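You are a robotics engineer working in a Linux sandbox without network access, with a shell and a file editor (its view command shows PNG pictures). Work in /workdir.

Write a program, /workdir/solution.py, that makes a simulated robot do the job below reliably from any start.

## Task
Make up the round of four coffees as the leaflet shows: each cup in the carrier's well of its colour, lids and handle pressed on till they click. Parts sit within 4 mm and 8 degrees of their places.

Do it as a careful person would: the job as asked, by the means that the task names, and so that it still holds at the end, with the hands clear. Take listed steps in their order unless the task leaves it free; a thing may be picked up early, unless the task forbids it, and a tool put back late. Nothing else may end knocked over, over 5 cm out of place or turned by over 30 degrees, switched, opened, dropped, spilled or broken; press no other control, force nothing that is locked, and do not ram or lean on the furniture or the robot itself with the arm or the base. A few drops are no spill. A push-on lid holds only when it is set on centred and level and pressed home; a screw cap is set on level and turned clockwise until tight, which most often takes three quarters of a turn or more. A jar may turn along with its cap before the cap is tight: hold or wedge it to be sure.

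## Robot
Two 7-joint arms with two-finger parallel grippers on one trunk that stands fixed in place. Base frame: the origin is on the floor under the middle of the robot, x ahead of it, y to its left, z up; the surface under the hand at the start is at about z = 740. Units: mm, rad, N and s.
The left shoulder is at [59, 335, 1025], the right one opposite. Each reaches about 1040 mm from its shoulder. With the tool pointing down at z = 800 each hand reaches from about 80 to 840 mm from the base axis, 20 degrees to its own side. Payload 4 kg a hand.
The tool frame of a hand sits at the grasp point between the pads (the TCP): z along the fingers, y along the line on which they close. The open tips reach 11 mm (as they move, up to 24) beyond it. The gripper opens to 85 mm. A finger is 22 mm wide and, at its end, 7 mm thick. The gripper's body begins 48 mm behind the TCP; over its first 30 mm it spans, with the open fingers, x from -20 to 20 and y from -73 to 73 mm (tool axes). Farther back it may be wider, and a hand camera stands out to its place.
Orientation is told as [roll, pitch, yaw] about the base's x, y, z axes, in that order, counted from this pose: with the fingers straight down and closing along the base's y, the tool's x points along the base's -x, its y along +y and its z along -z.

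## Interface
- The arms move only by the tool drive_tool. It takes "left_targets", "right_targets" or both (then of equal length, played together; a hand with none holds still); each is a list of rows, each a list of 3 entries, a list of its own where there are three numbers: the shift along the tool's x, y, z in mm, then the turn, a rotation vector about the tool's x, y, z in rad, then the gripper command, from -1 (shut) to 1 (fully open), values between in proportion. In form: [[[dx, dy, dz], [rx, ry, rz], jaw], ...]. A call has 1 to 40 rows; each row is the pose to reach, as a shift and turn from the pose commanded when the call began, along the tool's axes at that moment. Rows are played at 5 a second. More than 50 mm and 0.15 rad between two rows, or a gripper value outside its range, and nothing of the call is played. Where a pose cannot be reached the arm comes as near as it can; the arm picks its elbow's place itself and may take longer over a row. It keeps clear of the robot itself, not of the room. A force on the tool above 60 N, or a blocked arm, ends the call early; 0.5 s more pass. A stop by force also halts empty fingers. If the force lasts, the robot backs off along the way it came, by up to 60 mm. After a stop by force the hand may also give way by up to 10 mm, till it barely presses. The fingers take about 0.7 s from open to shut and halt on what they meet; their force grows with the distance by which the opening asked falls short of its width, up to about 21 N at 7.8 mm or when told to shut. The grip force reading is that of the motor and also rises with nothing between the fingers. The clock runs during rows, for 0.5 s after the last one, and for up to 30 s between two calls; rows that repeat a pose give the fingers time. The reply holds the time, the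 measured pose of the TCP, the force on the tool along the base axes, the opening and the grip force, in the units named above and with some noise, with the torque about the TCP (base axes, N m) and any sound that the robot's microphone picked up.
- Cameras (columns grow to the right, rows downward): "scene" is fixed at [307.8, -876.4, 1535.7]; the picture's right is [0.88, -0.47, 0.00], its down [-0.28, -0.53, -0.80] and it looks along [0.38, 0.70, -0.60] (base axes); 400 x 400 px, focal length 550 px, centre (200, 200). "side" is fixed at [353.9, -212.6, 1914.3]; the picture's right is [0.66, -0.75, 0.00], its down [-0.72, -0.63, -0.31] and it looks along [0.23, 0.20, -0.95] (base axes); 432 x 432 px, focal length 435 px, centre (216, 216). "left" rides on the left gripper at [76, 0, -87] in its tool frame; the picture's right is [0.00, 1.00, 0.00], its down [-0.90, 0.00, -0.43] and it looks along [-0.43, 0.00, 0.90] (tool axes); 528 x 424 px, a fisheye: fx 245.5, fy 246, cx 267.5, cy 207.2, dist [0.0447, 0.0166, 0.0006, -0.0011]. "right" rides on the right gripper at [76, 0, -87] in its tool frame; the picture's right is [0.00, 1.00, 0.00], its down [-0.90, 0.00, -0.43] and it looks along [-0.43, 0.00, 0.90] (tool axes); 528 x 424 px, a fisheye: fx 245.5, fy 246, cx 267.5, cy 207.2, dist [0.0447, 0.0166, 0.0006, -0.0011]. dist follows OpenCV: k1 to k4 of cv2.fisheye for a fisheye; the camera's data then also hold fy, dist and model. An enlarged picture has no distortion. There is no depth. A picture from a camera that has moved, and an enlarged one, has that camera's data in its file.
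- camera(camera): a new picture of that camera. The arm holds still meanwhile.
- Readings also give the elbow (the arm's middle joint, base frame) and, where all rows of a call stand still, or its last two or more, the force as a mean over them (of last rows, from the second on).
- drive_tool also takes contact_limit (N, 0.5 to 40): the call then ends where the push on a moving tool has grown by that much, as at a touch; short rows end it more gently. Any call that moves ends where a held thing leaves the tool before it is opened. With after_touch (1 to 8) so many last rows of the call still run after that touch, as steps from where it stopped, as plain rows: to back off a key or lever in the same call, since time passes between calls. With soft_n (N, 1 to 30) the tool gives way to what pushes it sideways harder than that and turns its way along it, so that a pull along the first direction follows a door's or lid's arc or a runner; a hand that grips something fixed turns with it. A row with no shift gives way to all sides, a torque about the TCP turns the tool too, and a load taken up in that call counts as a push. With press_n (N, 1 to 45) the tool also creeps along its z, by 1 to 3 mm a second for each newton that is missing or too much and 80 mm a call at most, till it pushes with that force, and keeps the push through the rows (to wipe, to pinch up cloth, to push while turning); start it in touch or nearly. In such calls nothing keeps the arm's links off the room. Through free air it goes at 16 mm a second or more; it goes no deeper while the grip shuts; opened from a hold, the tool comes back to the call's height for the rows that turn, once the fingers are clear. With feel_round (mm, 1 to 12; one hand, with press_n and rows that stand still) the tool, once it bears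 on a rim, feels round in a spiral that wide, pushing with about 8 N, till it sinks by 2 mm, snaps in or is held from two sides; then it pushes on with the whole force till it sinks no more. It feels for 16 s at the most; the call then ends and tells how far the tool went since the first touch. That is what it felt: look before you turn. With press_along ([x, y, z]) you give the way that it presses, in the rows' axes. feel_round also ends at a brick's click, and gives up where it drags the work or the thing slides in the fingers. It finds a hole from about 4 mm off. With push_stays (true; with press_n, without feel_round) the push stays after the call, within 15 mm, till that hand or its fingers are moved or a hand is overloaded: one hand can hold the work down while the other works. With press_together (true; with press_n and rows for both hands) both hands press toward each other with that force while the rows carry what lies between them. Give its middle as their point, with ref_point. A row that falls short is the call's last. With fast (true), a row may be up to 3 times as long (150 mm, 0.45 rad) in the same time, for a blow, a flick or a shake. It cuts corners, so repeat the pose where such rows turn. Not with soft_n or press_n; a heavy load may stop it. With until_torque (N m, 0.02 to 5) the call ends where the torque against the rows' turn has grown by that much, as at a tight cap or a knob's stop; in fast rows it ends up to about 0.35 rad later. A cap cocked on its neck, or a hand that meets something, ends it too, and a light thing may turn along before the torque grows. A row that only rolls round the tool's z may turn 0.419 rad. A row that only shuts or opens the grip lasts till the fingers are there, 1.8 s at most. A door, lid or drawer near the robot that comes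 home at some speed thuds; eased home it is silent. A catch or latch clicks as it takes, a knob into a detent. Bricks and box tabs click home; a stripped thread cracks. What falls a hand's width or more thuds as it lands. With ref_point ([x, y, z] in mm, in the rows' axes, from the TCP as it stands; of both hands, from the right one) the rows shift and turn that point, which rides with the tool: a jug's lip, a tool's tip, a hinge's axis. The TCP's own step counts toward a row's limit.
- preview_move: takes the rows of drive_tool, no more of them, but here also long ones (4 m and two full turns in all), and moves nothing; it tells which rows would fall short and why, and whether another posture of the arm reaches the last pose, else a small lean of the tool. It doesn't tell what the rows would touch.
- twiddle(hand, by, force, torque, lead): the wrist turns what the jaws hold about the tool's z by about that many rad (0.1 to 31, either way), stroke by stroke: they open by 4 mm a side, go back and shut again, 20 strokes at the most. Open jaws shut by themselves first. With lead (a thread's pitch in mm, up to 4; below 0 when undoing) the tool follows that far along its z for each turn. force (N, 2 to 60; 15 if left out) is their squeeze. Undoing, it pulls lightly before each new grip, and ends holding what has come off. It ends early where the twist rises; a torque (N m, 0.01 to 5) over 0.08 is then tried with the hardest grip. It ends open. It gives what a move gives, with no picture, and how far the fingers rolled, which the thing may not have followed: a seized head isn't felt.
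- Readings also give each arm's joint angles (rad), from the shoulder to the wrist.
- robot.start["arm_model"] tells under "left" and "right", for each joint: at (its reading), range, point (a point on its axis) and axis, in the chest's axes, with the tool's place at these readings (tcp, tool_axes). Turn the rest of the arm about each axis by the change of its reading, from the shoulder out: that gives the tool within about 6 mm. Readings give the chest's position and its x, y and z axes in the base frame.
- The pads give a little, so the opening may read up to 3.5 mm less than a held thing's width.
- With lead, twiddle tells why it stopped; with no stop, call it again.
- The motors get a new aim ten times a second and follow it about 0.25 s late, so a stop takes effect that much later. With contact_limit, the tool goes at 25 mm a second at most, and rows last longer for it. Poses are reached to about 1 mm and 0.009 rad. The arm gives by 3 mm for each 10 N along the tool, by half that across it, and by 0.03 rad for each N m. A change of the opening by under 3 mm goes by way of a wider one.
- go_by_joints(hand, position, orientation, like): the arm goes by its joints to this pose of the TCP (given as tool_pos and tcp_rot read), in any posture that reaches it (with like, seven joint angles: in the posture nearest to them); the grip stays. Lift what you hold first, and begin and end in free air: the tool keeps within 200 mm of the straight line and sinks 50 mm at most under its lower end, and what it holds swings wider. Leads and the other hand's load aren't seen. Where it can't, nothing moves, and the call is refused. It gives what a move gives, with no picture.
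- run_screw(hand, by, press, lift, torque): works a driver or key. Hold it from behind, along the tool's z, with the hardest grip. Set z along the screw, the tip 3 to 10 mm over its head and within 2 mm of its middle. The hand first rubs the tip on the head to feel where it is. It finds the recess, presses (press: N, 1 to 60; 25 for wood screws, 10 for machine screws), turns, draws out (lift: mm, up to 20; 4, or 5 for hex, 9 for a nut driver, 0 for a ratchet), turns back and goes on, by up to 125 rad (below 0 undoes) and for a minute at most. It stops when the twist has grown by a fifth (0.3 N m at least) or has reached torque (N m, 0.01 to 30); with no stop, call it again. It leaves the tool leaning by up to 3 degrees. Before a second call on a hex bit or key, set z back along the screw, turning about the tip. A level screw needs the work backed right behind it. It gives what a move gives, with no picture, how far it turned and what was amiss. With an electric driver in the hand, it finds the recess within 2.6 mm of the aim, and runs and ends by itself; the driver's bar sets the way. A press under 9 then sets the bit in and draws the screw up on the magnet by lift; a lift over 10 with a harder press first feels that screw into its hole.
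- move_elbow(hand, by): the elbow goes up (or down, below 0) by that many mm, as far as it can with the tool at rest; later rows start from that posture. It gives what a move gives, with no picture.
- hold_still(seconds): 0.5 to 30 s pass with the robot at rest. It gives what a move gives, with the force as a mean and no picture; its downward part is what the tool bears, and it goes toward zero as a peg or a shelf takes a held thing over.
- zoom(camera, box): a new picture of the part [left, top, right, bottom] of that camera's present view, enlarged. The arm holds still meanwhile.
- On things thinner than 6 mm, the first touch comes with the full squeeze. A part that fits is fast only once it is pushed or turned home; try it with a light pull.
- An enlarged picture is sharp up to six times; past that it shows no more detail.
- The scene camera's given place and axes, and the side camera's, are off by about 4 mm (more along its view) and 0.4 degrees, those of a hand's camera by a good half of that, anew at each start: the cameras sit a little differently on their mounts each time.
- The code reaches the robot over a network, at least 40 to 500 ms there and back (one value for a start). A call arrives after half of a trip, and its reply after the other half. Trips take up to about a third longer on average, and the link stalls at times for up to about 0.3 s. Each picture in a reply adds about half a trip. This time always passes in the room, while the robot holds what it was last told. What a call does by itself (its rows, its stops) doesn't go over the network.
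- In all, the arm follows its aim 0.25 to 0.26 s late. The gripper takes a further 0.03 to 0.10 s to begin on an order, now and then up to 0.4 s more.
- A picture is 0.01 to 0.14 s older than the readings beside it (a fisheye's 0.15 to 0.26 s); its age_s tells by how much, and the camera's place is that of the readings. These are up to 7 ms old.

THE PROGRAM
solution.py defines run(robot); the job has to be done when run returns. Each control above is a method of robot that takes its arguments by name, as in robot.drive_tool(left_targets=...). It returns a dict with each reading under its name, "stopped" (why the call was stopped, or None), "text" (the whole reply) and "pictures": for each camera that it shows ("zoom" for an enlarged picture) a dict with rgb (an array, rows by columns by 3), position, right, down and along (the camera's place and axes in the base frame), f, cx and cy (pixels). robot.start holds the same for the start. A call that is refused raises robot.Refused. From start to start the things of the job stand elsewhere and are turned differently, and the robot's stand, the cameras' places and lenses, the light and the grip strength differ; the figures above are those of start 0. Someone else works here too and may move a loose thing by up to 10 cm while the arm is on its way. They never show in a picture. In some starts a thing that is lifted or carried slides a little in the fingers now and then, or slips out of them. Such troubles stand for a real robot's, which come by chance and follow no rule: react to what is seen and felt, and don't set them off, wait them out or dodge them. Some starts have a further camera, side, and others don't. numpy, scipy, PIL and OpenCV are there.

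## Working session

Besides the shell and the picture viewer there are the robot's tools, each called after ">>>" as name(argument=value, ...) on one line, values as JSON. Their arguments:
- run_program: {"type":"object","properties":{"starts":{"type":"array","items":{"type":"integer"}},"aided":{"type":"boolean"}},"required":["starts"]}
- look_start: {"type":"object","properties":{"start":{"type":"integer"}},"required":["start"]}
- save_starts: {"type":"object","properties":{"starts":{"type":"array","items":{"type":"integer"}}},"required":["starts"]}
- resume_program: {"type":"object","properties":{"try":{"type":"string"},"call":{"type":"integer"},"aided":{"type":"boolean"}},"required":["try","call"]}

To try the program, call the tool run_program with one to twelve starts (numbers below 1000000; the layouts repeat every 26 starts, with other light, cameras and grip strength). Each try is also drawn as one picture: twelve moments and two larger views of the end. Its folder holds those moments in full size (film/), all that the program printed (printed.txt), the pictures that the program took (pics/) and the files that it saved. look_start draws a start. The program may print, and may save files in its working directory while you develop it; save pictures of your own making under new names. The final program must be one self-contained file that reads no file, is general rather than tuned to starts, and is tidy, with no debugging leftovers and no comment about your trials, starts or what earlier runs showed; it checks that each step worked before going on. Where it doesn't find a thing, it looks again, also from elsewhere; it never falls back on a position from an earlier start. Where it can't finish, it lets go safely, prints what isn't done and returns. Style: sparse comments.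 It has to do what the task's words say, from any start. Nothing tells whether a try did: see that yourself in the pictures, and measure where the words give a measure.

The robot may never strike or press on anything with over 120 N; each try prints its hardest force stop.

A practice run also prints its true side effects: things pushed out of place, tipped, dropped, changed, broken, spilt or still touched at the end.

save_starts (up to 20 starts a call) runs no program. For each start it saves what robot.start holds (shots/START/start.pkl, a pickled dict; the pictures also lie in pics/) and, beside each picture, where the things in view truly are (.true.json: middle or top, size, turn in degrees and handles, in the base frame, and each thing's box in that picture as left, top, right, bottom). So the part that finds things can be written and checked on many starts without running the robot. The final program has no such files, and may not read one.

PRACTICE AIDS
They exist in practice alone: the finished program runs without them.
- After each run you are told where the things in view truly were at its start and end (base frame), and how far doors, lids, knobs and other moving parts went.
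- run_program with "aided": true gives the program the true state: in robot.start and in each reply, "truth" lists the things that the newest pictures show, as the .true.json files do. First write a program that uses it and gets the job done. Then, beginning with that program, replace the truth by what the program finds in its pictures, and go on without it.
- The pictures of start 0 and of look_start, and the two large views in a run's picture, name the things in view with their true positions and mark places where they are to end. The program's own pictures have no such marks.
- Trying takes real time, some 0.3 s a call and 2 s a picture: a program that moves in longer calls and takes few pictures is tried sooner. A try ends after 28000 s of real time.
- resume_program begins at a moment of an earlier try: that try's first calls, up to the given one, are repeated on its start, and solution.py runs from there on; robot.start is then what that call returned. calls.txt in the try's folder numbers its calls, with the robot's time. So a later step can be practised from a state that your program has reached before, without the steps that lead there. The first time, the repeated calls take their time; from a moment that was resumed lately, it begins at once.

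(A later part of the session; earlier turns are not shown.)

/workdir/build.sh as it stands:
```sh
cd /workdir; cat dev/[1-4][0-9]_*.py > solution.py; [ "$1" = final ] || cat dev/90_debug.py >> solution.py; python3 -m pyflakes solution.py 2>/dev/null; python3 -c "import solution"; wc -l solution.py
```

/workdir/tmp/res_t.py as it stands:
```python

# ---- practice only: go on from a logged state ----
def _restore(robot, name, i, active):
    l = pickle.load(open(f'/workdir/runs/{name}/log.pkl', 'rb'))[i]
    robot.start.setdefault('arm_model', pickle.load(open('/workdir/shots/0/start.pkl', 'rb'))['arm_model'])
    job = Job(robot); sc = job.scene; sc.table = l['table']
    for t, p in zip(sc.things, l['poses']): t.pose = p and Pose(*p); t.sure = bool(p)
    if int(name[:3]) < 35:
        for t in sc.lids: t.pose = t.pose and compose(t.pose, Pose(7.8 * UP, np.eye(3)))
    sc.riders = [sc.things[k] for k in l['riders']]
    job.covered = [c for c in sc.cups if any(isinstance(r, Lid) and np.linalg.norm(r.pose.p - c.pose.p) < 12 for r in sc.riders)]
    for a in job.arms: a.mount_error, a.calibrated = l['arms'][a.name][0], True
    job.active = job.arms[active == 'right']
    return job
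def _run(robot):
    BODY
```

```bash
cd /workdir && cat dev/26_search.py
```

```text
TABLE_TOP = np.arange(300, 1060, 5), np.arange(-620, 620, 5)


def rate(probes, poses, views):
    """The share of the probes' points that look as they should, for each pose."""
    total, weight = 0.3 * 0.03, 0.03
    for probe in probes:
        points = place(poses, probe.points)
        normals = np.atleast_2d(probe.normals) @ np.swapaxes(poses.R, -1, -2)
        for view in views:
            rays = view.camera.p - points
            distances = np.sqrt((rays * rays).sum(-1))
            pixels = view.project(points)
            weights = ramp((rays * normals).sum(-1) / distances, 0, 0.25) * view.sees(pixels)
            weights *= np.minimum(view.data['f'] / distances, 0.8) / len(probes)
            total = total + (weights * view.read(view.channels[probe.channel], pixels)).mean(-1)
            weight = weight + weights.mean(-1)
    return total / weight


def merit(result):
    return result.support * (result.count >= 35)


def candidates(thing, spots, views, count):
    """The likeliest poses of a thing, well apart, with their scores."""
    turns = len(thing.stances)
    poses, scores = Pose(spots, np.tile(thing.stances[turns // 2], (len(spots), 1, 1))), np.ones(len(spots))
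    for stage, probes in enumerate(thing.marks + thing.turned_marks):
        if stage == len(thing.marks):
            best = np.argsort(-scores)[:40000 // turns]
            poses = Pose(np.repeat(poses.p[best], turns, 0), np.tile(thing.stances, (len(best), 1, 1)))
            scores = np.repeat(np.sqrt(scores[best]), turns)
        if len(scores):
            scores = scores * rate(probes, poses, views)
            keep = scores > max(0.25 * scores.max(), 0.32 * 0.4 ** stage)
            poses, scores = pick(poses, keep), scores[keep]
    found = []
    while len(found) < count and scores.any():
        best = scores.argmax()
        found.append((pick(poses, best), scores[best]))
        scores = scores * (np.linalg.norm(poses.p - poses.p[best], axis=1) > 16)
    return found


class Scene:
    """What is known about the things on the table."""

    def __init__(self):
        self.table = NOMINAL_TABLE
        self.carrier, self.leaflet, self.handle = Carrier('carrier'), Leaflet('leaflet'), Handle('handle')
        self.cups, self.lids = [Cup(colour) for colour in COLOURS], [Lid('lid') for _ in COLOURS]
        self.things = [self.carrier, self.leaflet, *self.cups, *self.lids, self.handle]
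        self.riders, self.views = [], []

    def others(self, *things):
        return [other for other in self.things if other.pose and other not in things]

    def put(self, thing, pose):
        """Notes a new pose; what stands on the carrier goes along with it."""
        if thing is self.carrier:
            for rider in self.riders:
                rider.pose = compose(pose, compose(inverse(thing.pose), rider.pose))
        thing.pose = pose

    def rests(self, thing, pose):
        """The heights at which a thing's origin may be at that place."""
        perches = thing.perches(self)
        near = perches[np.linalg.norm(perches - pose.p, axis=1) < 18]
        return near[:1, 2] if len(near) else self.table + np.array(thing.levels)

    def measure(self, thing, view, reach=6):
        """Refines the pose from one view. Tells whether the thing was there."""
        others, level = self.others(thing), np.multiply(thing.leeway, [1, 1, 0, 1, 1, 1])

        def resting(pose, height, reach):
            ray = pose.p - view.camera.p
            return fit(thing, shifted(pose, (height - pose.p[2]) * ray / ray[2]), [view], level, reach, others)

        free = fit(thing, thing.pose, [view], thing.leeway, reach, others)
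        results = [resting(free.pose, height, 3) for height in self.rests(thing, free.pose)]
        if merit(max(results, key=merit)) < 0.7:
            results += [resting(thing.pose, height, reach) for height in self.rests(thing, thing.pose)]
        for R in thing.overturns if thing not in self.riders else ():
            pose = Pose(free.pose.p, free.pose.R @ R)
            other_way = resting(pose, self.rests(thing, pose)[0], 6)
            if merit(other_way) > max(map(merit, [*results, free])) + 0.1 * upturned(pose):
                results, free = [other_way], other_way
        doubt = 0.02 * np.linalg.norm(thing.pose.p - view.camera.p) ** 2 / 200 ** 2
        best = max(results, key=lambda result: merit(result) - doubt * (abs(result.pose.p[2] - thing.pose.p[2]) > 8))
        lift = free.pose.p[2] - best.pose.p[2]
        if abs(lift) < 0.04 * np.linalg.norm(free.pose.p - view.camera.p):
            best = best._replace(support=max(merit(best), merit(free)))
        elif 0 < lift < 35 and merit(free) > max(merit(best) + 0.2, 0.65):
            best = free
        if merit(best) < thing.LEAST_SUPPORT:
            return False
        self.put(thing, best.pose)
        thing.sure = True
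        return True

    def exposure(self, thing, view):
        """How well a view shows the thing where it is taken to be, in pixels a mm."""
        points = place(thing.pose, thing.points[::5])
        seen = view.sees(view.project(points))
        for other in self.others(thing, *(self.riders if thing is self.carrier else ())):
            seen &= ~other.hides(points, view.camera.p)
        return seen.mean() ** 2 * view.data['f'] / np.linalg.norm(thing.pose.p - view.camera.p)

    def find_leaflet(self, views):
        """The leaflet is only kept clear of, so a rough place from a single view will do."""
        spots = grid(*TABLE_TOP, self.table)
        found = [candidate for view in views for candidate in candidates(self.leaflet, spots, [view], 1)]
        pose, score = max(found, key=lambda candidate: candidate[1], default=(None, 0))
        if score > 0.68:
            self.leaflet.pose = pose
        return score > 0.68

    def find(self, thing, views, near=None):
        """Searches the whole table, or round near. Tells whether the thing was found."""
        if thing is self.leaflet:
            thing.sure = self.find_leaflet(views)
            return thing.sure
        area = TABLE_TOP if near is None else np.add.outer(near[:2], np.arange(-140, 141, 4))
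        spots = grid(*area, self.table + np.array(thing.levels))
        for other in self.others(thing, *(self.riders if thing is self.carrier else ())):
            if isinstance(other, (Carrier, Leaflet, type(thing))):
                height = other.pose.p[2] - 3 * isinstance(other, Cup)
                spots = spots[other.distance(spots * [1, 1, 0] + height * UP) > 8]
        if isinstance(thing, Cup):
            spots = np.concatenate([spots, thing.perches(self)])
        before = thing.pose
        for pose, _ in candidates(thing, spots, views, 6):
            self.put(thing, pose)
            clearest = sorted(views, key=lambda view: -self.exposure(thing, view))[:2]
            if any(self.exposure(thing, view) > 0.25 and self.measure(thing, view, 8) for view in clearest):
                return True
        if before:
            self.put(thing, before)
        thing.pose, thing.sure = before, False
        return False

    def track(self, thing, view):
        """Finds a thing where it was, or near there."""
        return self.measure(thing, view) or self.measure(thing, view, 13) or self.find(thing, [view], thing.pose.p)

    def well(self, cup):
        """Where the cup's origin belongs."""
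        return self.carrier.pose.p + self.carrier.pose.R @ [*Carrier.WELLS[cup.colour], Carrier.FLOOR + Cup.HEIGHT]

    def measure_seated(self, view):
        """Cups have a little play in their wells."""
        for cup in (rider for rider in self.riders if isinstance(rider, Cup)):
            guess = Pose(self.well(cup), np.eye(3))
            result = fit(cup, guess, [view], (1.5, 1.5, 0, 0, 0, 0), 2.5, self.others(cup))
            if result.count > 60 and result.support > 0.55 and np.linalg.norm(result.pose.p - guess.p) < 2.5:
                cup.pose = result.pose

    def measure_load(self, arm, view):
        """Measures how the load lies in the fingers; it may have slid or turned between the pads."""
        thing, tool = arm.load, arm.pose
        pose, others = compose(tool, arm.hold), self.others(thing)
        x, y, z = tool.R.T
        shifts = np.pad([4 * x, 0.6 * y, 4 * z], ((0, 0), (0, 3)))
        turns = np.array([[*np.cross(y, pose.p - tool.p - 15 * z), *y],
                          [0, 0, 0, *np.cross(y, pose.R[:, 2])], [0, 0, 0, *pose.R[:, 2]]])
        slides = (0, -1.7, 1.7)

        def refit(play, starts):
            freedoms = np.vstack([shifts, np.c_[list(play)] * turns])
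            return max((fit(thing, moved(pose, start @ freedoms[[0, 2, 3]]), [view], freedoms, 5, others)
                        for start in starts), key=lambda result: merit(result) * result.count ** 0.3)

        # The freer a fit is, the more clearly it has to be the better one.
        best = Fit(pose, support(match(thing, pose, view, 1.5, others), pose), 0)
        near = refit(thing.PLAY, grid(0, 0, 0))
        if merit(near) > max(0.55, min(best.support + 0.12, 0.8)):
            best = near
        for play, starts, least, gain in ((thing.PLAY, grid(slides, slides, 0), 0.7, 0.15),
                                          (np.maximum(thing.PLAY, (0.1, 0.05, 0)), grid(*[slides] * 3), 0.8, 0.3)):
            if best.support < 0.68 and merit(far := refit(play, starts)) > max(least, best.support + gain):
                best = far
        thing.pose, arm.hold = best.pose, compose(inverse(tool), best.pose)
        return best

    def carrier_stayed(self, view):
        """Whether what the view shows of the carrier and its riders is still in place."""
        matches = [match(thing, thing.pose, view, 2.5, self.others(thing)) for thing in (self.carrier, *self.riders)]
        return sum(found.trust @ found.weights for found in matches) > 0.72 * sum(found.trust.sum() for found in matches)
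```

```bash
cd /workdir && cat dev/30_plan.py
```

```text
CARRY_HEIGHT, STAND_OFF = 95.0, 90.0
SIGHT_LINE, SIGHT_LINE_PAST_LOAD = np.array([-0.24, 0.0, 0.97]), np.array([0.1, 0.0, 1.0])

Seat = namedtuple('Seat', 'poses costs')


def hand_cloud(opening):
    """Points all over the hand, its camera and the wrist, in tool axes."""
    blocks = hand_blocks(opening) + [box_corners((58, 98), (-17, 17), (-118, -74)),
                                     box_corners((30, 85), (-47, 47), (-175, -120)),
                                     box_corners((-62, -35), (-20, 20), (-130, -90))]
    first, second = np.triu_indices(8)
    wrist = lathe(*[(48, z) for z in range(-340, -90, 48)], count=10)
    return np.concatenate([wrist, *((block[first] + block[second]) / 2 for block in blocks)])


def camera_side(R):
    """The level direction from the fingers to the camera."""
    return -spin(yaw_of(R))[..., 0]


def outward(arm, point):
    return unit((point - arm.shoulder) * [1, 1, 0])


class Planner:
    def __init__(self, scene):
        self.scene = scene
        self.grudges = []

    def cloud(self, arm):
        cloud = hand_cloud(arm.load.WIDTH if arm.load else max(arm.jaw, arm.opening))
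        return np.concatenate([cloud, place(arm.hold, arm.load.points)]) if arm.load else cloud

    def clearance(self, poses, cloud, *ignored):
        points = place(poses, cloud)
        gaps = [other.distance(points).min(-1) for other in self.scene.others(*ignored)]
        return np.min([np.full(points.shape[:-2], 40.0), *gaps], axis=0)

    def hover(self, poses, cloud):
        """The same poses, raised till they pass over all that stands on the table."""
        height = CARRY_HEIGHT + 60 * (self.scene.handle in self.scene.riders)
        lack = self.scene.table + height - place(poses, cloud)[..., 2].min(-1)
        return shifted(poses, np.multiply.outer(np.maximum(lack, 0), UP))

    def station_costs(self, arm, poses, thing, hold, opening, *ignored):
        """For tool poses that take or leave a thing, with the way straight up from there."""
        above = self.hover(poses, place(hold, thing.points))
        costs = (arm.strain(poses) + arm.strain(above)) / 2
        able = np.isfinite(costs)
        cloud = np.concatenate([hand_cloud(opening), hand_cloud(thing.WIDTH)[60::7]])
        ways = [Pose((poses.p + t * (above.p - poses.p))[able], poses.R[able]) for t in (0, 0.3, 0.65)]
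        gap = np.min([self.clearance(way, cloud, thing, *ignored) for way in ways], axis=0)
        costs[able] += np.where(gap < 1.5, np.inf, (np.maximum(14 - gap, 0) / 7) ** 2)
        return costs

    def has_room(self, arm, tool, *station):
        return np.isfinite(self.station_costs(arm, pick(tool, None), *station)[0])

    def seat_costs(self, arm, thing, seat, hold):
        tools = compose(seat.poses, inverse(hold))
        aside = shifted(self.hover(tools, place(hold, thing.points)), -thing.SIDESTEP * camera_side(tools.R))
        costs = self.station_costs(arm, tools, thing, hold, thing.RELEASE, self.scene.carrier)
        return tools, costs + arm.strain(aside) / 3 + seat.costs + self.misgivings(thing, tools)

    def misgivings(self, thing, tools):
        """A cost for tool poses like those that failed with this thing."""
        costs = np.zeros(len(tools.p))
        for other, failed in self.grudges:
            alike = abs(wrap(yaw_of(tools.R) - yaw_of(failed.R), np.pi)) < 0.45
            costs += 3 * (other is thing) * alike * (np.linalg.norm(tools.p - failed.p, axis=1) < 30)
        return costs

    def clutter(self, thing, tools):
        """A cost for fingertips that would not come down on bare table."""
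        tips = grid((-13, 0, 13), thing.OPENING / 2 + np.array([3, 11]), 0)
        spots = Probe(np.concatenate([tips, -tips]), UP, 'bare')
        level = Pose(np.tile([*thing.pose.p[:2], self.scene.table], (len(tools.p), 1)), spin(yaw_of(tools.R)))
        return 8 * (1 - rate([spots], level, self.scene.views))

    def choose_grip(self, arms, thing, seat, active):
        """The arm and the tool pose, in the thing's frame, that suit both taking and placing it."""
        best, choice = np.inf, None
        for arm in arms:
            for grip, extra in thing.grips:
                if upturned(thing.pose):
                    grip = compose(Pose(np.zeros(3), thing.overturns[0]), grip)
                grips = compose(Pose(np.zeros(3), thing.symmetries), grip)
                tools = compose(thing.pose, grips)
                taking = self.station_costs(arm, tools, thing, inverse(grip), thing.OPENING)
                taking += extra + 0.4 * (arm is not active) + self.misgivings(thing, tools)
                if isinstance(thing, Lid):
                    taking += self.clutter(thing, tools)
                if taking.min() < best:
                    seats, placing = self.seat_costs(arm, thing, seat, inverse(grip))
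                    rolls = np.subtract.outer(arm.posture(tools)[3], arm.posture(seats)[3])
                    costs = (np.add.outer(taking, placing) + 0.15 * abs(rolls)).min(1)
                    if costs.min() < best:
                        best, choice = costs.min(), (arm, pick(grips, costs.argmin()))
        if choice is None:
            raise Setback(f'no grip brings the {thing.name} to its place')
        return choice

    def choose_seat(self, arm, seat):
        """The index of the seat's pose that suits the thing as it is held."""
        tools, costs = self.seat_costs(arm, arm.load, seat, arm.hold)
        costs += 0.3 * abs(arm.posture(tools)[3] - arm.posture(arm.ordered)[3])
        if not np.isfinite(costs.min()):
            raise Setback(f'the {arm.load.name} cannot be placed with this grip')
        return costs.argmin()

    def choose_meeting(self, giver, taker, seat):
        """The pose in which a lid is held out with its top to the taker, and the taker's grip, across the giver's."""
        lid, held = giver.load, inverse(giver.hold)
        grip, _ = min(lid.grips, key=lambda entry: entry[1] + self.seat_costs(taker, lid, seat, inverse(entry[0]))[1].min())
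        facings = [spin(taker.side * yaw) @ turn([0, lean, 0]) @ spin(YAWS[::2])
                   for yaw in (1.1, 1.57, 2.0) for lean in (1.0, 1.57, 2.1)]
        spots, R = grid((450, 550, 650), (-100, 0, 100), (1000, 1100)), np.concatenate(facings)
        meetings = Pose(np.repeat(spots, len(R), 0), np.tile(R, (len(spots), 1, 1)))
        choices = []
        for yaw in yaw_of(held.R) + np.array([-np.pi, np.pi]) / 2:
            across = compose(Pose(np.zeros(3), spin(yaw)), grip)
            costs = 0
            for arm, tools in ((giver, compose(meetings, held)), (taker, compose(meetings, across))):
                costs += arm.strain(tools) + arm.strain(backed(tools, STAND_OFF)) + tools.R[:, 2, 1] ** 4
                costs += (arm.posture(tools)[3] / 2) ** 2
            choices.append((costs.min(), pick(meetings, costs.argmin()), across))
        cost, meeting, grip = min(choices, key=lambda choice: choice[0])
        if not np.isfinite(cost):
            raise Setback('the hands cannot meet')
        return meeting, grip

    def choose_bar_grip(self, arms, active):
        """The arm and the grip, in the handle's frame, for turning the standing handle by its bar."""
        handle = self.scene.handle
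        choices = []
        for arm in arms:
            for grip, extra in handle.bar_grips:
                tool = compose(handle.pose, grip)
                poses = compose(handle_turn(self.scene), grip)
                cost = arm.strain(poses).mean() + arm.strain(shifted(poses, 50 * UP)).mean() + extra
                choices.append((cost + (arm is not active) + self.misgivings(handle, pick(tool, None))[0], arm, grip))
        cost, arm, grip = min(choices, key=lambda choice: choice[0])
        if not np.isfinite(cost):
            raise Setback('the bar of the handle is out of reach')
        return arm, grip

    def vantage(self, arm, target, distance, yaw=0.0, tilt=-0.25):
        """A pose from which the hand's camera sees target; yaw 0 has the camera on the far side."""
        out = outward(arm, target)
        yaws, tilts, backs = grid(yaw + np.arange(-1.5, 1.6, 0.25), tilt + np.arange(-0.3, 0.31, 0.15), range(0, 200, 30)).T
        headings, cloud = np.arctan2(out[1], out[0]) + np.pi + yaws, self.cloud(arm)
        R = spin(headings - yaw_of(arm.ordered.R)) @ arm.ordered.R if isinstance(arm.load, Cup) else aim(headings, tilts)
        sight = CAMERA_MOUNT + distance * (SIGHT_LINE_PAST_LOAD if arm.load else SIGHT_LINE)
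        poses = self.hover(Pose(target - R @ sight - np.outer(backs, out), R), cloud)
        costs = arm.strain(poses) + (yaws - yaw) ** 2 + (3 * (tilts - tilt)) ** 2 + (backs / 70) ** 2
        for best in np.argsort(costs)[:60]:
            if np.isfinite(costs[best]) and self.clearance(pick(poses, best), cloud, arm.load) > 25:
                return pick(poses, best)
        raise Setback(f'the {arm.name} hand finds no place to look from')

    def routes(self, arm, goal):
        """Free paths to goal, the easiest first. The wrist turns the way that keeps joint 7 off its stop."""
        start, cloud = arm.ordered, self.cloud(arm)
        joint = arm.reading('joint angles')[6]
        ends = Pose(np.array([start.p, goal.p]), np.array([start.R, goal.R]))
        margin = min(18, self.clearance(ends, cloud, arm.load).min() - 2)
        found = []
        for turns in (0, -1, 1):
            direct = sweep(start, goal, wrap(yaw_of(goal.R) - yaw_of(start.R)) + 2 * np.pi * turns, least=16)
            arch = np.sin(np.linspace(0, np.pi, len(direct.p))).clip(0)[:, None] ** 0.7
            for back, up in ((0, 0), (0, 50), (70, 0), (-70, 0), (70, 80), (150, 30), (150, 150), (-130, 60)):
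                path = shifted(direct, arch * (up * UP - back * outward(arm, direct.p)))
                rolls = np.unwrap(arm.posture(path)[3])
                if abs(rolls[-1] + 2 * np.pi * round((joint - rolls[0]) / (2 * np.pi))) < np.pi:
                    found.append((np.minimum(arm.strain(path), 25).mean() + np.hypot(back, up) / 60, path))
        for _, path in sorted(found, key=lambda entry: entry[0]):
            path = self.hover(path, cloud)
            if self.clearance(pick(path, slice(None, None, 2)), cloud, arm.load).min() > margin:
                yield path


def table_seat(thing, pose):
    return Seat(Pose(np.tile(pose.p, (len(thing.symmetries), 1)), pose.R @ thing.symmetries), 0)


def cup_seat(scene, cup):
    return Seat(Pose(np.tile(scene.well(cup), (len(YAWS), 1)), spin(YAWS)), 0)


def lid_seat(cups):
    rims = np.repeat([cup.pose.p for cup in cups], len(YAWS), axis=0)
    return Seat(Pose(rims + Lid.OVER_RIM * UP, spin(np.tile(YAWS, len(cups)))), 0)


def handle_seat(scene):
    """The pin goes in at any turn; the bar is set straight afterwards."""
    socket = np.tile(Carrier.SOCKET_FLOOR * UP, (len(YAWS), 1))
    return Seat(compose(scene.carrier.pose, Pose(socket, spin(YAWS))), 0.3 * abs(np.sin(YAWS)))


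def handle_turn(scene):
    """The poses of the standing handle while its bar is set straight."""
    handle = scene.handle.pose
    twists = np.linspace(0, wrap(yaw_of(scene.carrier.pose.R) - yaw_of(handle.R), np.pi), 20)
    return Pose(np.tile(handle.p, (len(twists), 1)), spin(twists) @ handle.R)
```

```bash
cd /workdir && cat dev/40_job.py
```

```text
LOOKOUTS = np.array([(620, -280), (710, -10), (570, 220), (790, 280), (430, 10), (860, -330), (430, -350), (430, 360)])
NUDGES = np.array([(0, 0), (1.8, 0), (-1.8, 0), (0, 1.6), (0, -1.6), (3.5, 0), (-3.5, 0),
                   (2, 2), (-2, 2), (-2, -2), (2, -2)])
ELBOW_UP = [-0.41, 0.4, 0.0, 1.5, 0.0, 1.25, 0.3]
TRIES = 9


class Handler:
    """Looks, travels, takes and brings."""

    def __init__(self, robot):
        self.link = Link(robot)
        self.arms = [Arm(self.link, name) for name in SIDE]
        self.scene = Scene()
        self.planner = Planner(self.scene)
        self.active = self.arms[0]

    def lift_clear(self, arm):
        above = self.planner.hover(arm.ordered, self.planner.cloud(arm))
        if above.p[2] > arm.ordered.p[2] + 1:
            arm.follow(sweep(arm.ordered, above), 8 if arm.load else 20, 3)

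    def route(self, arm, goal):
        return next((path for path in islice(self.planner.routes(arm, goal), 5) if arm.can_follow(path)), None)

    def travel(self, arm, goal):
        self.lift_clear(arm)
        path = self.route(arm, goal)
        if path is None:
            self.unwind(arm)
            path = self.route(arm, goal)
        if path is None:
            self.planner.grudges.append((arm.load, goal))
            raise Setback(f'the {arm.name} hand finds no free way')
        arm.follow(path, *((30, 3) if arm.load else (45, 2)))

    def unwind(self, arm):
        """Brings the arm back to its usual posture; a full cup has to stay where it is meanwhile."""
        if isinstance(arm.load, Cup):
            self.link.call('move_elbow', hand=arm.name, by=200)
        else:
            arm.move(shifted(arm.ordered, 110 * UP - 50 * outward(arm, arm.ordered.p)))
            arm.go_by_joints(arm.resting_place, ELBOW_UP)

    def engage(self, arm):
        if arm is not self.active:
            self.travel(self.active, self.active.resting_place)
            self.active = arm

    def look(self, arm):
        self.link.call('hold_still', seconds=0.7)
        view = View(self.link.call('camera', camera=arm.name)['pictures'][arm.name], arm)
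        self.scene.views = [*self.scene.views[-1:], view]
        if arm.lost_load:
            raise Setback(f'the {arm.load.name} slipped out')
        if arm.load:
            self.scene.measure_load(arm, view)
        return view

    def look_at(self, arm, spot, distance, **how):
        self.engage(arm)
        self.travel(arm, self.planner.vantage(arm, np.array([*spot[:2], self.scene.table]), distance, **how))
        return self.look(arm)

    def sight(self, arm, thing, allowed):
        """Measures a thing anew; it must not have gone farther than allowed."""
        before, view = thing.pose, self.look(arm)
        if not self.scene.track(thing, view):
            raise Setback(f'the {thing.name} is not where it was')
        if np.linalg.norm((thing.pose.p - before.p)[:2]) > allowed:
            raise Setback(f'the {thing.name} has moved')
        if upturned(thing.pose) != upturned(before):
            raise Setback(f'the {thing.name} lies the other way up')
        return view

    def check_carrier(self, arm):
        if not self.scene.carrier_stayed(self.look(arm)):
            self.scene.carrier.sure = False
            raise Setback('the carrier has moved')

    def watch_neighbours(self, view, *known):
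        for thing in self.scene.others(self.scene.leaflet, *self.scene.riders, *known):
            if self.scene.exposure(thing, view) > 0.6:
                self.scene.track(thing, view)

    def search(self, things, spots, together=1):
        """Looks from one place after another till the things are found, in so many views taken together."""
        views = []
        for spot in spots:
            missing, absent = [thing for thing in things if not thing.sure], set()
            if not missing:
                break
            arm = next((arm for arm in self.arms if arm.load), self.arms[int(spot[1] < 0)])
            try:
                views.append(self.look_at(arm, spot, 390))
            except Setback:
                if arm.lost_load:
                    raise
                continue
            for thing in missing if len(views) >= together else ():
                if thing.name not in absent and not self.scene.find(thing, views[-together:]):
                    absent.add(thing.name)

    def require(self, thing):
        spots = LOOKOUTS
        if thing.pose:
            last = thing.pose.p[:2]
            spots = [last, *sorted(LOOKOUTS, key=lambda spot: np.linalg.norm(spot - last))]
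        self.search([thing], spots)
        if not thing.sure:
            raise Setback(f'the {thing.name} was not found')

    def tune_camera(self, arm):
        scene = self.scene
        self.require(scene.carrier)
        views = []
        for distance, yaw, tilt in ((300, -1.5, -0.1), (230, 0, -0.5), (220, 1.5, 0)):
            views.append(self.look_at(arm, scene.carrier.pose.p, distance, yaw=yaw, tilt=tilt))
            if not scene.track(scene.carrier, views[-1]):
                raise Setback('the carrier is not where it was')
        result = calibrate(arm, scene.carrier, views, scene.others(scene.carrier), 4)
        if abs(result.pose.p[2] - NOMINAL_TABLE) < 2.5:
            result = calibrate(arm, scene.carrier, views, scene.others(scene.carrier), 0.1)
        if result.support < 0.5:
            arm.mount_error = np.zeros(6)
            raise Setback('the views of the carrier do not agree')
        share = 1 / (1 + sum(other.calibrated for other in self.arms))
        scene.table += share * (result.pose.p[2] - scene.table)
        scene.put(scene.carrier, Pose(np.array([*result.pose.p[:2], scene.table]), result.pose.R))
        arm.calibrated = True

    def approach(self, arm, tool, opening):
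        """Takes the open hand over a tool pose."""
        self.engage(arm)
        self.lift_clear(arm)
        arm.jaw = opening
        self.travel(arm, self.planner.hover(tool, self.planner.cloud(arm)))

    def lower(self, arm, thing, tool, gap):
        """Feels its way straight down to gap over the tool pose."""
        arm.move(self.planner.hover(tool, self.planner.cloud(arm)), 20)
        if arm.feel(tool.p + gap * UP - arm.ordered.p, 3):
            self.planner.grudges.append((thing, tool))
            raise Setback(f'the {arm.name} hand met something on its way down')

    def grip(self, arm, thing, tool):
        arm.settle(tool)
        arm.set_jaw(0)
        if abs(arm.opening - thing.WIDTH) > 4:
            thing.sure = False
            self.planner.grudges.append((thing, tool))
            raise Setback(f'the fingers missed the {thing.name}')

    def take(self, thing, seat):
        """Picks a thing up with a grip that suits its seat, unless it is held already. Returns the arm."""
        if self.active.load is thing:
            return self.active
        self.require(thing)
        arm, grip = self.planner.choose_grip(self.arms, thing, seat, self.active)
        self.approach(arm, compose(thing.pose, grip), thing.OPENING)
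        self.watch_neighbours(self.sight(arm, thing, 25), thing)
        tool = compose(thing.pose, grip)
        if not self.planner.has_room(arm, tool, thing, inverse(grip), thing.OPENING):
            raise Setback(f'there is no room to grip the {thing.name} this way')
        self.lower(arm, thing, tool, 3)
        self.sight(arm, thing, 6)
        self.grip(arm, thing, compose(thing.pose, grip))
        hold = compose(inverse(arm.pose), thing.pose)
        arm.load, arm.hold, arm.taken_from, arm.setbacks = thing, Pose(hold.p * [1, 0, 1], hold.R), thing.pose, 0
        self.lift_clear(arm)
        self.look(arm)
        return arm

    def hand_over(self, giver, seat):
        """Passes a lid that is held upside down to the other hand, which then has it the right way up."""
        lid, taker = giver.load, next(arm for arm in self.arms if arm is not giver)
        meeting, grip = self.planner.choose_meeting(giver, taker, seat)
        taker.jaw, empty = lid.OPENING, taker
        self.travel(giver, compose(meeting, inverse(giver.hold)))
        lid.pose = compose(giver.pose, giver.hold)
        tool = compose(lid.pose, grip)
        try:
            self.travel(taker, backed(tool, STAND_OFF))
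            if taker.feel(tool.p - taker.ordered.p, 3):
                raise Setback('the hands did not meet as they should')
            self.grip(taker, lid, tool)
            taker.load, taker.hold, taker.setbacks = lid, compose(inverse(taker.pose), lid.pose), 0
            taker.taken_from = Pose(giver.taken_from.p, np.eye(3))
            giver.load, empty, self.active = None, giver, taker
        finally:
            empty.set_jaw(lid.OPENING)
            empty.move(backed(empty.ordered, STAND_OFF), 15)
            self.travel(empty, empty.resting_place)

    def bring(self, arm, seat_of, index):
        """Carries the load to its seat and lets it in. seat_of gives the seat as it is known at the time."""
        thing, scene = arm.load, self.scene

        def tool():
            return compose(pick(seat_of().poses, index), inverse(arm.hold))

        def above():
            return self.planner.hover(tool(), self.planner.cloud(arm))

        if thing.SIDESTEP:
            self.travel(arm, shifted(above(), -thing.SIDESTEP * camera_side(tool().R)))
        else:
            self.travel(arm, self.planner.vantage(arm, scene.carrier.pose.p, 260))
        view = self.sight(arm, scene.carrier, 25)
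        self.watch_neighbours(view, thing, scene.carrier)
        scene.measure_seated(view)
        if not self.planner.has_room(arm, tool(), thing, arm.hold, thing.RELEASE, scene.carrier):
            raise Setback(f'there is no room to place the {thing.name} this way')
        self.travel(arm, above())
        self.lower(arm, thing, tool(), thing.ENTRY + 9)
        self.check_carrier(arm)
        self.insert(arm, tool())

    def insert(self, arm, tool):
        """Lowers the load into its seat; where it lands on the seat's rim, tries a little to the side."""
        thing = arm.load
        for nudge in NUDGES[:thing.NUDGES]:
            arm.settle(shifted(tool, spin(yaw_of(tool.R)) @ [*nudge, thing.ENTRY + 5]), arm.hold.p)
            touched = arm.feel((thing.DEPTH - thing.ENTRY - 5) * UP, thing.TOUCH, 2.5)
            if arm.lost_load:
                raise Setback(f'the {thing.name} slipped out')
            if arm.pose.p[2] - tool.p[2] < thing.SEATED:
                if not touched and thing.DEPTH < 0:
                    raise Setback(f'there was nothing under the {thing.name}')
                return
            arm.rise(4, 10)
        raise Setback(f'the {thing.name} did not go into its place')

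    def press(self, arm, forces, clicks):
        """Pushes down, harder each time, till there has been a click more than so many."""
        for force in forces:
            if self.link.clicks > clicks or not arm.feel(-(0.5 * force + 8) * UP, force, 2.5):
                break
            arm.move(arm.pose, 10)
        return self.link.clicks > clicks

    def release(self, arm):
        thing = arm.load
        thing.pose = compose(arm.pose, arm.hold)
        arm.set_jaw(thing.RELEASE)
        arm.load = None
        if thing is self.scene.handle:
            arm.move(backed(arm.ordered, 50), 20)
        else:
            thing.pose = Pose(thing.pose.p, np.eye(3))

    def put_back(self, arm):
        thing = arm.load
        seat = table_seat(thing, arm.taken_from)
        tool = compose(pick(seat.poses, self.planner.choose_seat(arm, seat)), inverse(arm.hold))
        self.travel(arm, self.planner.hover(tool, self.planner.cloud(arm)))
        arm.feel(tool.p - 12 * UP - arm.ordered.p, 2.5)
        if arm.lost_load or arm.pose.p[2] - tool.p[2] > 12:
            raise Setback(f'the {thing.name} could not be put back')
        self.release(arm)
        thing.pose, thing.sure = arm.taken_from, False
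        self.lift_clear(arm)

    def recover(self):
        """After a setback: notes what was lost, takes the hand up, and puts down what it could not place."""
        self.link.call('hold_still', seconds=0.5)
        arm = self.active
        if arm.lost_load:
            thing, arm.load = arm.load, None
            thing.pose = Pose(np.array([*arm.pose.p[:2], self.scene.table + thing.levels[0]]), thing.stances[0])
            thing.sure = False
        if not arm.load and arm.jaw == 0:
            arm.set_jaw(min(arm.opening + 20, FULL_OPENING))
        self.lift_clear(arm)
        arm.setbacks += 1
        if arm.load and arm.setbacks % 3 == 0:
            self.put_back(arm)


class Job(Handler):
    def __init__(self, robot):
        super().__init__(robot)
        self.covered = []
        self.clicks_before = 0
        self.locked = False

    def survey(self):
        pictures = self.link.robot.start['pictures']
        self.scene.find_leaflet([View(picture) for name, picture in pictures.items() if name not in SIDE])
        self.search(self.scene.things, LOOKOUTS, 3)

    def serve(self, cup):
        scene = self.scene
        self.require(scene.carrier)
        if not self.in_well(cup):
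            arm = self.take(cup, cup_seat(scene, cup))
            self.bring(arm, lambda: cup_seat(scene, cup), self.planner.choose_seat(arm, cup_seat(scene, cup)))
            self.check_carrier(arm)
            self.release(arm)
            self.lift_clear(arm)
            scene.track(cup, self.sight(arm, scene.carrier, 150))
        if not self.in_well(cup):
            raise Setback(f'the {cup.name} does not stand in the middle of its well')
        scene.riders.append(cup)

    def in_well(self, cup):
        if self.active.load is cup:
            return False
        self.require(cup)
        return np.linalg.norm((cup.pose.p - self.scene.well(cup)) * [1, 1, 0.5]) < 3.3

    def next_lid(self):
        """The lid in the hand, or else the farthest of those that gave the least trouble."""
        troubles = [thing for thing, _ in self.planner.grudges]
        return self.active.load or min(
            (lid for lid in self.scene.lids if lid not in self.scene.riders),
            key=lambda lid: (not lid.sure, troubles.count(lid), -np.linalg.norm(lid.pose.p) if lid.sure else 0))

    def cover(self):
        scene, lid = self.scene, self.next_lid()
        open_cups = [cup for cup in scene.cups if cup not in self.covered]
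        self.require(scene.carrier)
        self.require(lid)
        lying = self.active.taken_from if self.active.load else lid.pose
        if upturned(lying):
            self.hand_over(self.take(lid, table_seat(lid, lying)), lid_seat(open_cups))
        arm = self.take(lid, lid_seat(open_cups))
        which, index = divmod(self.planner.choose_seat(arm, lid_seat(open_cups)), len(YAWS))
        cup, clicks = open_cups[which], self.link.clicks
        self.bring(arm, lambda: lid_seat([cup]), index)
        if not self.press(arm, (18, 26, 34), clicks):
            raise Setback(f'the lid of the {cup.name} did not click')
        scene.riders.append(lid)
        self.covered.append(cup)
        self.release(arm)
        lid.pose = pick(lid_seat([cup]).poses, 0)

    def stand_handle(self):
        scene, handle = self.scene, self.scene.handle
        if handle in scene.riders:
            return
        self.require(scene.carrier)
        arm = self.take(handle, handle_seat(scene))
        index = self.planner.choose_seat(arm, handle_seat(scene))
        self.clicks_before = self.link.clicks
        self.bring(arm, lambda: handle_seat(scene), index)
        self.check_carrier(arm)
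        scene.riders.append(handle)
        self.release(arm)
        handle.pose = Pose(handle_seat(scene).poses.p[0], spin(yaw_of(handle.pose.R)))

    def lock_handle(self):
        """Grips the bar from above, sets it straight and presses it home."""
        scene, handle = self.scene, self.scene.handle
        if self.link.clicks == self.clicks_before:
            self.require(scene.carrier)
            arm, grip = self.planner.choose_bar_grip(self.arms, self.active)
            self.approach(arm, compose(handle.pose, grip), handle.BAR_OPENING)
            self.sight(arm, scene.carrier, 25)
            self.lower(arm, handle, compose(handle.pose, grip), 2)
            self.check_carrier(arm)
            self.grip(arm, handle, compose(handle.pose, grip))
            turning = handle_turn(scene)
            arm.follow(compose(turning, compose(inverse(handle.pose), arm.ordered)), 10, 3)
            handle.pose = pick(turning, -1)
            if not self.press(arm, (10, 18, 28), self.clicks_before):
                raise Setback('the handle did not click')
            arm.set_jaw(handle.BAR_OPENING)
        self.locked = True

    def attempt(self, step, *arguments):
        for tried in range(TRIES):
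            try:
                if tried:
                    self.recover()
                return step(*arguments)
            except Setback as setback:
                if tried == TRIES - 1:
                    raise
                print(f'Trying again: {setback}.')

    def work(self):
        self.survey()
        for arm in sorted(self.arms, key=lambda arm: arm is not self.active):
            self.attempt(self.tune_camera, arm)
        for cup in self.scene.cups:
            self.attempt(self.serve, cup)
        while len(self.covered) < len(self.scene.cups):
            self.attempt(self.cover)
        self.attempt(self.stand_handle)
        self.attempt(self.lock_handle)

    def withdraw(self):
        arm = self.active
        if arm.load:
            self.put_back(arm)
        self.travel(arm, arm.resting_place)

    def left_undone(self):
        cups = self.scene.cups
        return ([f'the {cup.name} is not in its well' for cup in cups if cup not in self.scene.riders]
                + [f'the {cup.name} has no lid pressed on' for cup in cups if cup not in self.covered]
                + ['the handle is not pressed home'] * (not self.locked))


def run(robot):
    job = Job(robot)
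    try:
        job.work()
    except Setback as setback:
        print(f'Giving up: {setback}.')
        with suppress(Setback):
            job.recover()
    with suppress(Setback):
        job.attempt(job.withdraw)
    undone = job.left_undone()
    print(f'Not done: {"; ".join(undone)}.' if undone else 'The round is made up.')
```

```bash
cd /workdir && cat dev/90_debug.py dev/data.py dev/ed.py tr.sh tmp/v.py tmp/flip_t.py; ls runs | tail -40
```

```text
# ---- practice only ----
import pickle, time, traceback
_L = open('trace.txt', 'w'); _LOG = []; _T0 = time.process_time(); _J = []; _N = [0]
def _say(*a):
    print(f'[{_N[0]} {_J[0].link.readings.get("clock", 0):.0f}s]', *a, file=_L, flush=True)
def _f(v, d=1): return '(' + ' '.join(f'{x:.{d}f}' for x in np.atleast_1d(v)) + ')'
def _centre(t):
    z = {Cup: -27, Lid: 0, Handle: 60.5, Carrier: 15.5}[type(t)]
    return t.pose.p + z * t.pose.R[:, 2]
def _err(t):
    if not t.pose or isinstance(t, Leaflet): return ''
    key = {Cup: t.name.split()[0] + ' espresso cup', Lid: 'espresso lid', Handle: 'carrier handle', Carrier: 'cup carrier'}[type(t)]
    c = [o for o in _J[0].link.readings.get('truth') or [] if o['name'] == key]
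    s = f'{t.name} {_f(_centre(t))} tilt {np.degrees(np.arccos(np.clip(t.pose.R[2, 2], -1, 1))):.1f}'
    if isinstance(t, Carrier): s += f' yaw {np.degrees(yaw_of(t.pose.R)):.1f}'
    if not c: return s
    o = min(c, key=lambda o: np.linalg.norm(o['centre'] - _centre(t)))
    e = _centre(t) - o['centre']
    return s + f' ERR {_f(e)}{"!!" if np.linalg.norm(e[:2]) > 2 else ""} true tilt {o["tilt"]} yaw {o["yaw"]}'
_call = Link.call
def _c(self, control, **a):
    r = _call(self, control, **a); _N[0] += 1
    if r.get('stopped') or r.get('heard'):
        arm = _J[0].active or _J[0].arms[0]
        _say('   ', control, 'stopped:', str(r.get('stopped'))[:110], 'heard:', r.get('heard'), _f(arm.pose.p), 'F', _f(arm.reading('ft_force')), 'open', arm.opening)
    if control == 'preview_move' and 'fall short' in r['text']: _say('    preview:', r['text'][r['text'].find('(row'):][:200].replace('\n', ' '))
    if control == 'camera':
        j = _J[0]
        _LOG.append(dict(cam=a['camera'], pic=r['pictures'][a['camera']], truth=r.get('truth'), tag=str(_N[0]),
                         state={k: v for k, v in self.readings.items() if k not in ('pictures', 'arm_model', 'truth', 'text')},
                         poses=[t.pose and tuple(t.pose) for t in j.scene.things], table=j.scene.table,
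                         riders=[j.scene.things.index(t) for t in j.scene.riders],
                         arms={x.name: (x.mount_error, x.load and j.scene.things.index(x.load), x.hold and tuple(x.hold)) for x in j.arms}))
        _say(f'  pic {len(_LOG) - 1}', a['camera'])
    return r
Link.call = _c
_fit = fit; _FITS = []
def fit(*a, **k):
    r = _fit(*a, **k); _FITS.append(r); return r
_cal = calibrate; _CAL = []
def calibrate(*a):
    _CAL.append(_cal(*a)); return _CAL[-1]
def _wrap(cls, name, after=None, before=None):
    g = getattr(cls, name)
    def w(self, *a, **k):
        if before: before(self, *a, **k)
        r = g(self, *a, **k)
        if after: after(self, r, *a, **k)
        return r
    setattr(cls, name, w)
def _sup(): b = max(_FITS[1:], key=merit); return f'sup {b.support:.2f}/{b.count}'
_wrap(Scene, 'measure', lambda s, r, t, *a: _say('      measure', r, _sup(), _err(t)), lambda *a: _FITS.clear())
_wrap(Scene, 'carrier_stayed', lambda s, r, v: _say('      stayed', r))
_wrap(Scene, 'measure_seated', lambda s, r, v: [_say('      seated', _err(c), 'off well', _f(c.pose.p - s.well(c))) for c in s.riders if isinstance(c, Cup)])
_wrap(Scene, 'find', lambda s, r, t, *a: _say('      find', t.name, r, _f(t.pose.p) if r else ''))
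_wrap(Scene, 'measure_load', lambda s, r, arm, v: _say('      hold', f'sup {r.support:.2f}/{r.count}', _f(arm.hold.p), 'open', arm.opening, _err(arm.load)))
_wrap(Handler, 'tune_camera', lambda s, r, arm: _say('  tuned', f'sup {_CAL[-1].support:.2f}', arm.name, _f(arm.mount_error[:3]), _f(arm.mount_error[3:], 4), 'table', _f(s.scene.table), _err(s.scene.carrier)))
_wrap(Handler, 'travel', lambda s, r, arm, g: _say('  at', arm.name, _f(g.p, 0), 'yaw', _f(np.degrees(yaw_of(g.R)), 0), 'tilt', _f(np.degrees(np.arccos(min(1, -g.R[2, 2]))), 0), 'j', _f(arm.reading('joint angles'), 1)))
_wrap(Handler, 'insert', lambda s, r, arm, tool: _say('  inserted', _f(arm.pose.p - tool.p)))
_wrap(Handler, 'unwind', lambda s, r, arm: _say('  unwound', arm.name, _f(arm.reading('joint angles'), 1)))
_wrap(Handler, 'press', lambda s, r, arm, *a: _say('  pressed', r, _f(arm.pose.p), 'F', _f(arm.reading('ft_force'))))
_wrap(Arm, 'set_jaw', lambda s, r, o: _say('  jaw', o, '->', s.opening, 'grip', s.reading('grip_force'), _f(s.pose.p), 'F', _f(s.reading('ft_force'))))
for _n in ('serve', 'cover', 'stand_handle', 'lock_handle', 'put_back', 'withdraw', 'hand_over'):
    _wrap(Job, _n, before=lambda s, *a, _n=_n: _say('==', _n, *[getattr(x, 'name', '') for x in a], f'cpu {time.process_time() - _T0:.0f}'))
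_wrap(Job, '__init__', before=lambda s, r: _J.append(s))
_si = Setback.__init__
def _sinit(self, *a): _say('  SETBACK', *a); _si(self, *a)
Setback.__init__ = _sinit
_run = run
def run(robot):
    try:
        _run(robot)
    except Exception:
        _say(traceback.format_exc()); raise
    finally:
        _say('end', f'cpu {time.process_time() - _T0:.0f}')
        for l in _LOG: l['pic'] = dict(l['pic'], rgb=np.asarray(l['pic']['rgb'], np.uint8))
        pickle.dump(_LOG, open('log.pkl', 'wb'))
import sys,pickle,glob,json,types,os
import numpy as np
sys.path[:0]=['/workdir','/workdir/dev']
from mont import mont
src=''.join(open(f).read() for f in sorted(glob.glob('/workdir/dev/[1-4][0-9]_*.py')))
open('/workdir/tmp/sol_mod.py','w').write(src); sys.path.insert(0,'/workdir/tmp')
import sol_mod as S
from sol_mod import *
np.set_printoptions(precision=2,suppress=True,linewidth=170)
AM=pickle.load(open('/workdir/shots/0/start.pkl','rb'))['arm_model']
class Rec:
    "a recorded picture set"
    def __init__(s,log):
        s.log=log; s.link=types.SimpleNamespace(readings=dict(log[0]['state'],arm_model=AM))
        s.arms={h:Arm(s.link,h) for h in SIDE}; s.white={}
    def view(s,i):
        l=s.log[i]; s.link.readings.update(l['state'])
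        zoom=l['cam'] in SIDE and l['pic'].get('model')!='fisheye'
        v=View(l['pic'],s.arms.get(l['cam']),s.white.get(l['cam']) if zoom else None)
        s.white[l['cam']]=v.white; v.tag=l['tag']; v.cam=l['cam']; v.truth=l.get('truth'); return v
def load(path):
    d=pickle.load(open(path,'rb')); r=Rec(d[1] if isinstance(d,tuple) else d); r.old=int(path.split('runs/')[1][:3])<35; return r
def shot(i):
    st=pickle.load(open(f'/workdir/shots/{i}/start.pkl','rb'))
    return Rec([dict(cam=c,pic=p,tag='start',state={k:v for k,v in st.items() if k not in('pictures','arm_model')},truth=json.load(open(f'/workdir/shots/{i}/pics/000_{c}.true.json'))['things']) for c,p in st['pictures'].items()])
def truth(r):
    T={}
    for l in r.log:
        for t in l['truth'] or []: T[(t['name'],tuple(t['centre']))]=t
    return list(T.values())
COLL=sorted(glob.glob('/workdir/runs/00[89]_*/log.pkl'))
def show(v,scale=1):
    im=v.rgb.astype(np.uint8).copy(); e=cv2.morphologyEx(v.blocked,cv2.MORPH_GRADIENT,np.ones((2,2)))>0; im[e]=(255,0,255)
    return cv2.resize(im[...,::-1],None,fx=scale,fy=scale,interpolation=cv2.INTER_CUBIC)
def things_of(T):
    out=[]
    for t in T:
        c=np.array(t['centre'],float); z0,z1=t['foot_top_z']; y=np.radians(t['yaw']); n=t['name']
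        if n=='cup carrier': out.append(Carrier('carrier',Pose(np.array([*c[:2],z0]),spin(y))))
        elif 'espresso cup' in n: out.append(Cup(n.split()[0],Pose(np.array([*c[:2],c[2]+27]),np.eye(3))))
        elif 'lid' in n: out.append(Lid('lid',Pose(c,np.eye(3) if t['tilt']<90 else Lid.overturns[0])))
        elif 'handle' in n:
            R=spin(y)@turn([np.pi/2,0,0]) if t['tilt']>45 else spin(y)
            out.append(Handle('handle',Pose(c-60.5*R[:,2],R)))
    return out
def draw(v,thing,pose,others=(),size=400,half=None):
    c=v.project(pose.p+pose.R@np.mean([s.centre for s in thing.solids],0)); f=match(thing,pose,v,1.5,others)
    px=v.project(place(pose,f.points))
    h=half or (np.abs(px-c).max()*1.3 if len(px) else 50); k=size/2/h
    im=cv2.warpAffine(v.rgb.astype(np.uint8),np.array([[k,0,size/2-c[0]*k],[0,k,size/2-c[1]*k]]),(size,size),flags=cv2.INTER_CUBIC)[...,::-1].copy()
    e=misses(f,pose)
    for p,w,m in zip(px,f.weights,e):
        cv2.circle(im,tuple((((p-c)*k+size/2)*8).round().astype(int)),9,(0,255,0) if w>.5 and abs(m)<2.5 else (255,0,255),-1,cv2.LINE_AA,3)
    return im
def replay(r,i):
    "scene, arm and view as they were at picture i"
    l=r.log[i]; sc=Scene(); sc.table=l['table']
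    for t,p in zip(sc.things,l['poses']): t.pose=p and Pose(*p); t.sure=bool(p)
    if r.old:
        for t in sc.lids: t.pose=t.pose and compose(t.pose,Pose(7.8*UP,np.eye(3)))
    sc.riders=[sc.things[k] for k in l['riders']]
    for n,(me,ld,hd) in l['arms'].items():
        a=r.arms[n]; a.mount_error=me; a.load=None if ld is None else sc.things[ld]; a.hold=hd and Pose(*hd)
        if r.old and isinstance(a.load,Lid): a.hold=compose(a.hold,Pose(7.8*UP,np.eye(3)))
    v=r.view(i); a=r.arms.get(l['cam'])
    if a and a.load: a.load.pose=compose(a.pose,a.hold)
    return sc,a,v
def run_(n): return load(sorted(glob.glob(f'/workdir/runs/{n}*/log.pkl'))[-1])
def label(im,s): cv2.putText(im,s,(4,16),0,.5,(0,0,0),3); cv2.putText(im,s,(4,16),0,.5,(255,255,255),1); return im
def sub(f,*pairs):
    f='/workdir/dev/'+f; s=open(f).read()
    for a,b in pairs:
        assert s.count(a)==1,(f,a,s.count(a))
        s=s.replace(a,b)
    open(f,'w').write(s)
# usage: tr.sh RUN from to  (call numbers)
awk -v a=${2:-0} -v b=${3:-99999} '{n=substr($1,2)+0} n>=a && n<=b' /workdir/runs/$1/trace.txt | sed -e 's/the force on the tool changed by as much as was asked.*heard/touch heard/' -e 's/  */ /g' -e 's/ true tilt/ tt/' -e 's/stopped: stopped in row/row/' -e 's/heard: None//' -e 's/drive_tool//' | cut -c1-${W:-150}
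# usage: v.py RUN:pic,pic ... ; draws the load (or the thing named by env T) on the pictures
from data import *
ims=[]; k=float(os.environ.get('K',1.5)); crop=eval(os.environ.get('C','(130,40,400,424)')); cols=int(os.environ.get('N',4))
for a_ in sys.argv[1:]:
    name,idx=a_.split(':'); r=run_(name)
    for i in map(int,idx.split(',')):
        sc,a,v=replay(r,i); im=cv2.resize(v.rgb.astype(np.uint8)[...,::-1],None,fx=k,fy=k,interpolation=cv2.INTER_CUBIC)
        T=os.environ.get('T')
        ts=[t for t in (things_of(v.truth) if os.environ.get('TRUE') else sc.others(sc.leaflet)) if T=='all' or T in t.name] if T else [a.load] if a.load else []
        for t in ts:
            f=match(t,t.pose,v,1.5,[o for o in sc.others(t) if np.linalg.norm(o.pose.p-t.pose.p)>4]); px=v.project(place(t.pose,f.points)); e=misses(f,t.pose)
            for p,w,m in zip(px,f.weights,e): cv2.circle(im,tuple((((p+.5)*k-.5)*8).round().astype(int)),8,(0,255,0) if w>.5 and abs(m)<2.5 else (255,0,255),-1,cv2.LINE_AA,3)
        x0,y0,x1,y1=[int(c*k) for c in crop]
        ims.append(label(im[y0:y1,x0:x1].copy(),f'{name} {i}'))
while len(ims)%cols and len(ims)>cols: ims.append(ims[0]*0)
cv2.imwrite('tmp/a.png',np.vstack([np.hstack(ims[i:i+cols]) for i in range(0,len(ims),cols)]))

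# ---- practice only: turns lids upside down before they are needed ----
_cover = Job.cover; _done = []
def _flip_first(job):
    if not _done:
        _done.append(1)
        for lid in sorted(job.scene.lids, key=lambda l: np.linalg.norm(l.pose.p[:2] - [500, 300]))[:2]:
            try:
                arm = job.take(lid, table_seat(lid, lid.pose))
                arm.hold = compose(arm.hold, Pose(np.zeros(3), Lid.overturns[0]))
                job.hand_over(arm, table_seat(lid, arm.taken_from))
                job.put_back(job.active)
            except Setback as e:
                print('harness:', e); job.recover()
        _say('==== flipped')
    return _cover(job)
Job.cover = _flip_first
019_start36
019_start37
020_start30
021_start30
022_start31
023_start31
024_start31
025_start30
026_start30
027_start30
028_start2
028_start30
028_start31
028_start38
028_start39
028_start40
028_start41
028_start6
029_start6
030_start6
031_start6
032_start6
033_start11
034_start11
035_start6
036_start2
037_start2
038_start2
039_start2
040_start2
041_start2
042_start2
043_start2
044_start2
045_start2
046_start2
047_start2
048_start42
048_start43
048_start44
```

```bash
cd /workdir && cat tmp/ev4.py tmp/res.py; du -sh runs; df -h . | tail -1
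```

```text
# in-hand measuring, played through each carry
from data import *
from ev import RUNS
import time,collections
def cen(t,pose): return pose.p+{Cup:-27,Lid:8,Handle:60.5}[type(t)]*pose.R[:,2]
R=collections.defaultdict(list)
for name in ['014_start2']+RUNS:
    r=run_(name); last=None
    for i,l in enumerate(r.log):
        ld=l['arms'][l['cam']][1]
        if ld is None: last=None; continue
        sc,a,v=replay(r,i); t=a.load
        if last is None: a.first_hold=a.hold
        else: a.hold,a.first_hold=last
        t0=time.time(); b=sc.measure_load(a,v); dt=time.time()-t0; last=a.hold,a.first_hold
        key={Cup: t.name.split()[0] + ' espresso cup', Lid: 'espresso lid', Handle: 'carrier handle'}[type(t)]
        c=[o for o in v.truth if o['name']==key]
        if not c: continue
        o=min(c,key=lambda o:np.linalg.norm(o['centre']-cen(t,t.pose)))
        e=cen(t,t.pose)-o['centre']; tl=np.degrees(np.arccos(min(1,t.pose.R[2,2])))
        R[type(t).__name__].append((np.linalg.norm(e[:2]),abs(e[2]),abs(tl-o['tilt']),b.support,dt))
        if np.linalg.norm(e[:2])>2.2 or abs(e[2])>2.6 or abs(tl-o['tilt'])>2.6:
            print(name,i,t.name,f'{b.support:.2f}/{b.count}',e.round(1),f'tilt {tl:.1f} {o["tilt"]} {dt:.1f}s')
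for k in R: print(k,len(R[k]),'xy z tilt sup t\n',np.quantile(R[k],[.02,.5,.9,.98,1],axis=0).T)
# res.py 'body lines' : builds solution.py that goes on from a logged state
import sys,os
os.system('sh /workdir/build.sh >/dev/null')
t=open('/workdir/tmp/res_t.py').read().replace('    BODY\n',''.join('    '+l+'\n' for l in sys.argv[1].split('\n')))
open('/workdir/solution.py','a').write(t)
3.9G	runs
/dev/vda        252G  5.3G   76G   7% /
```

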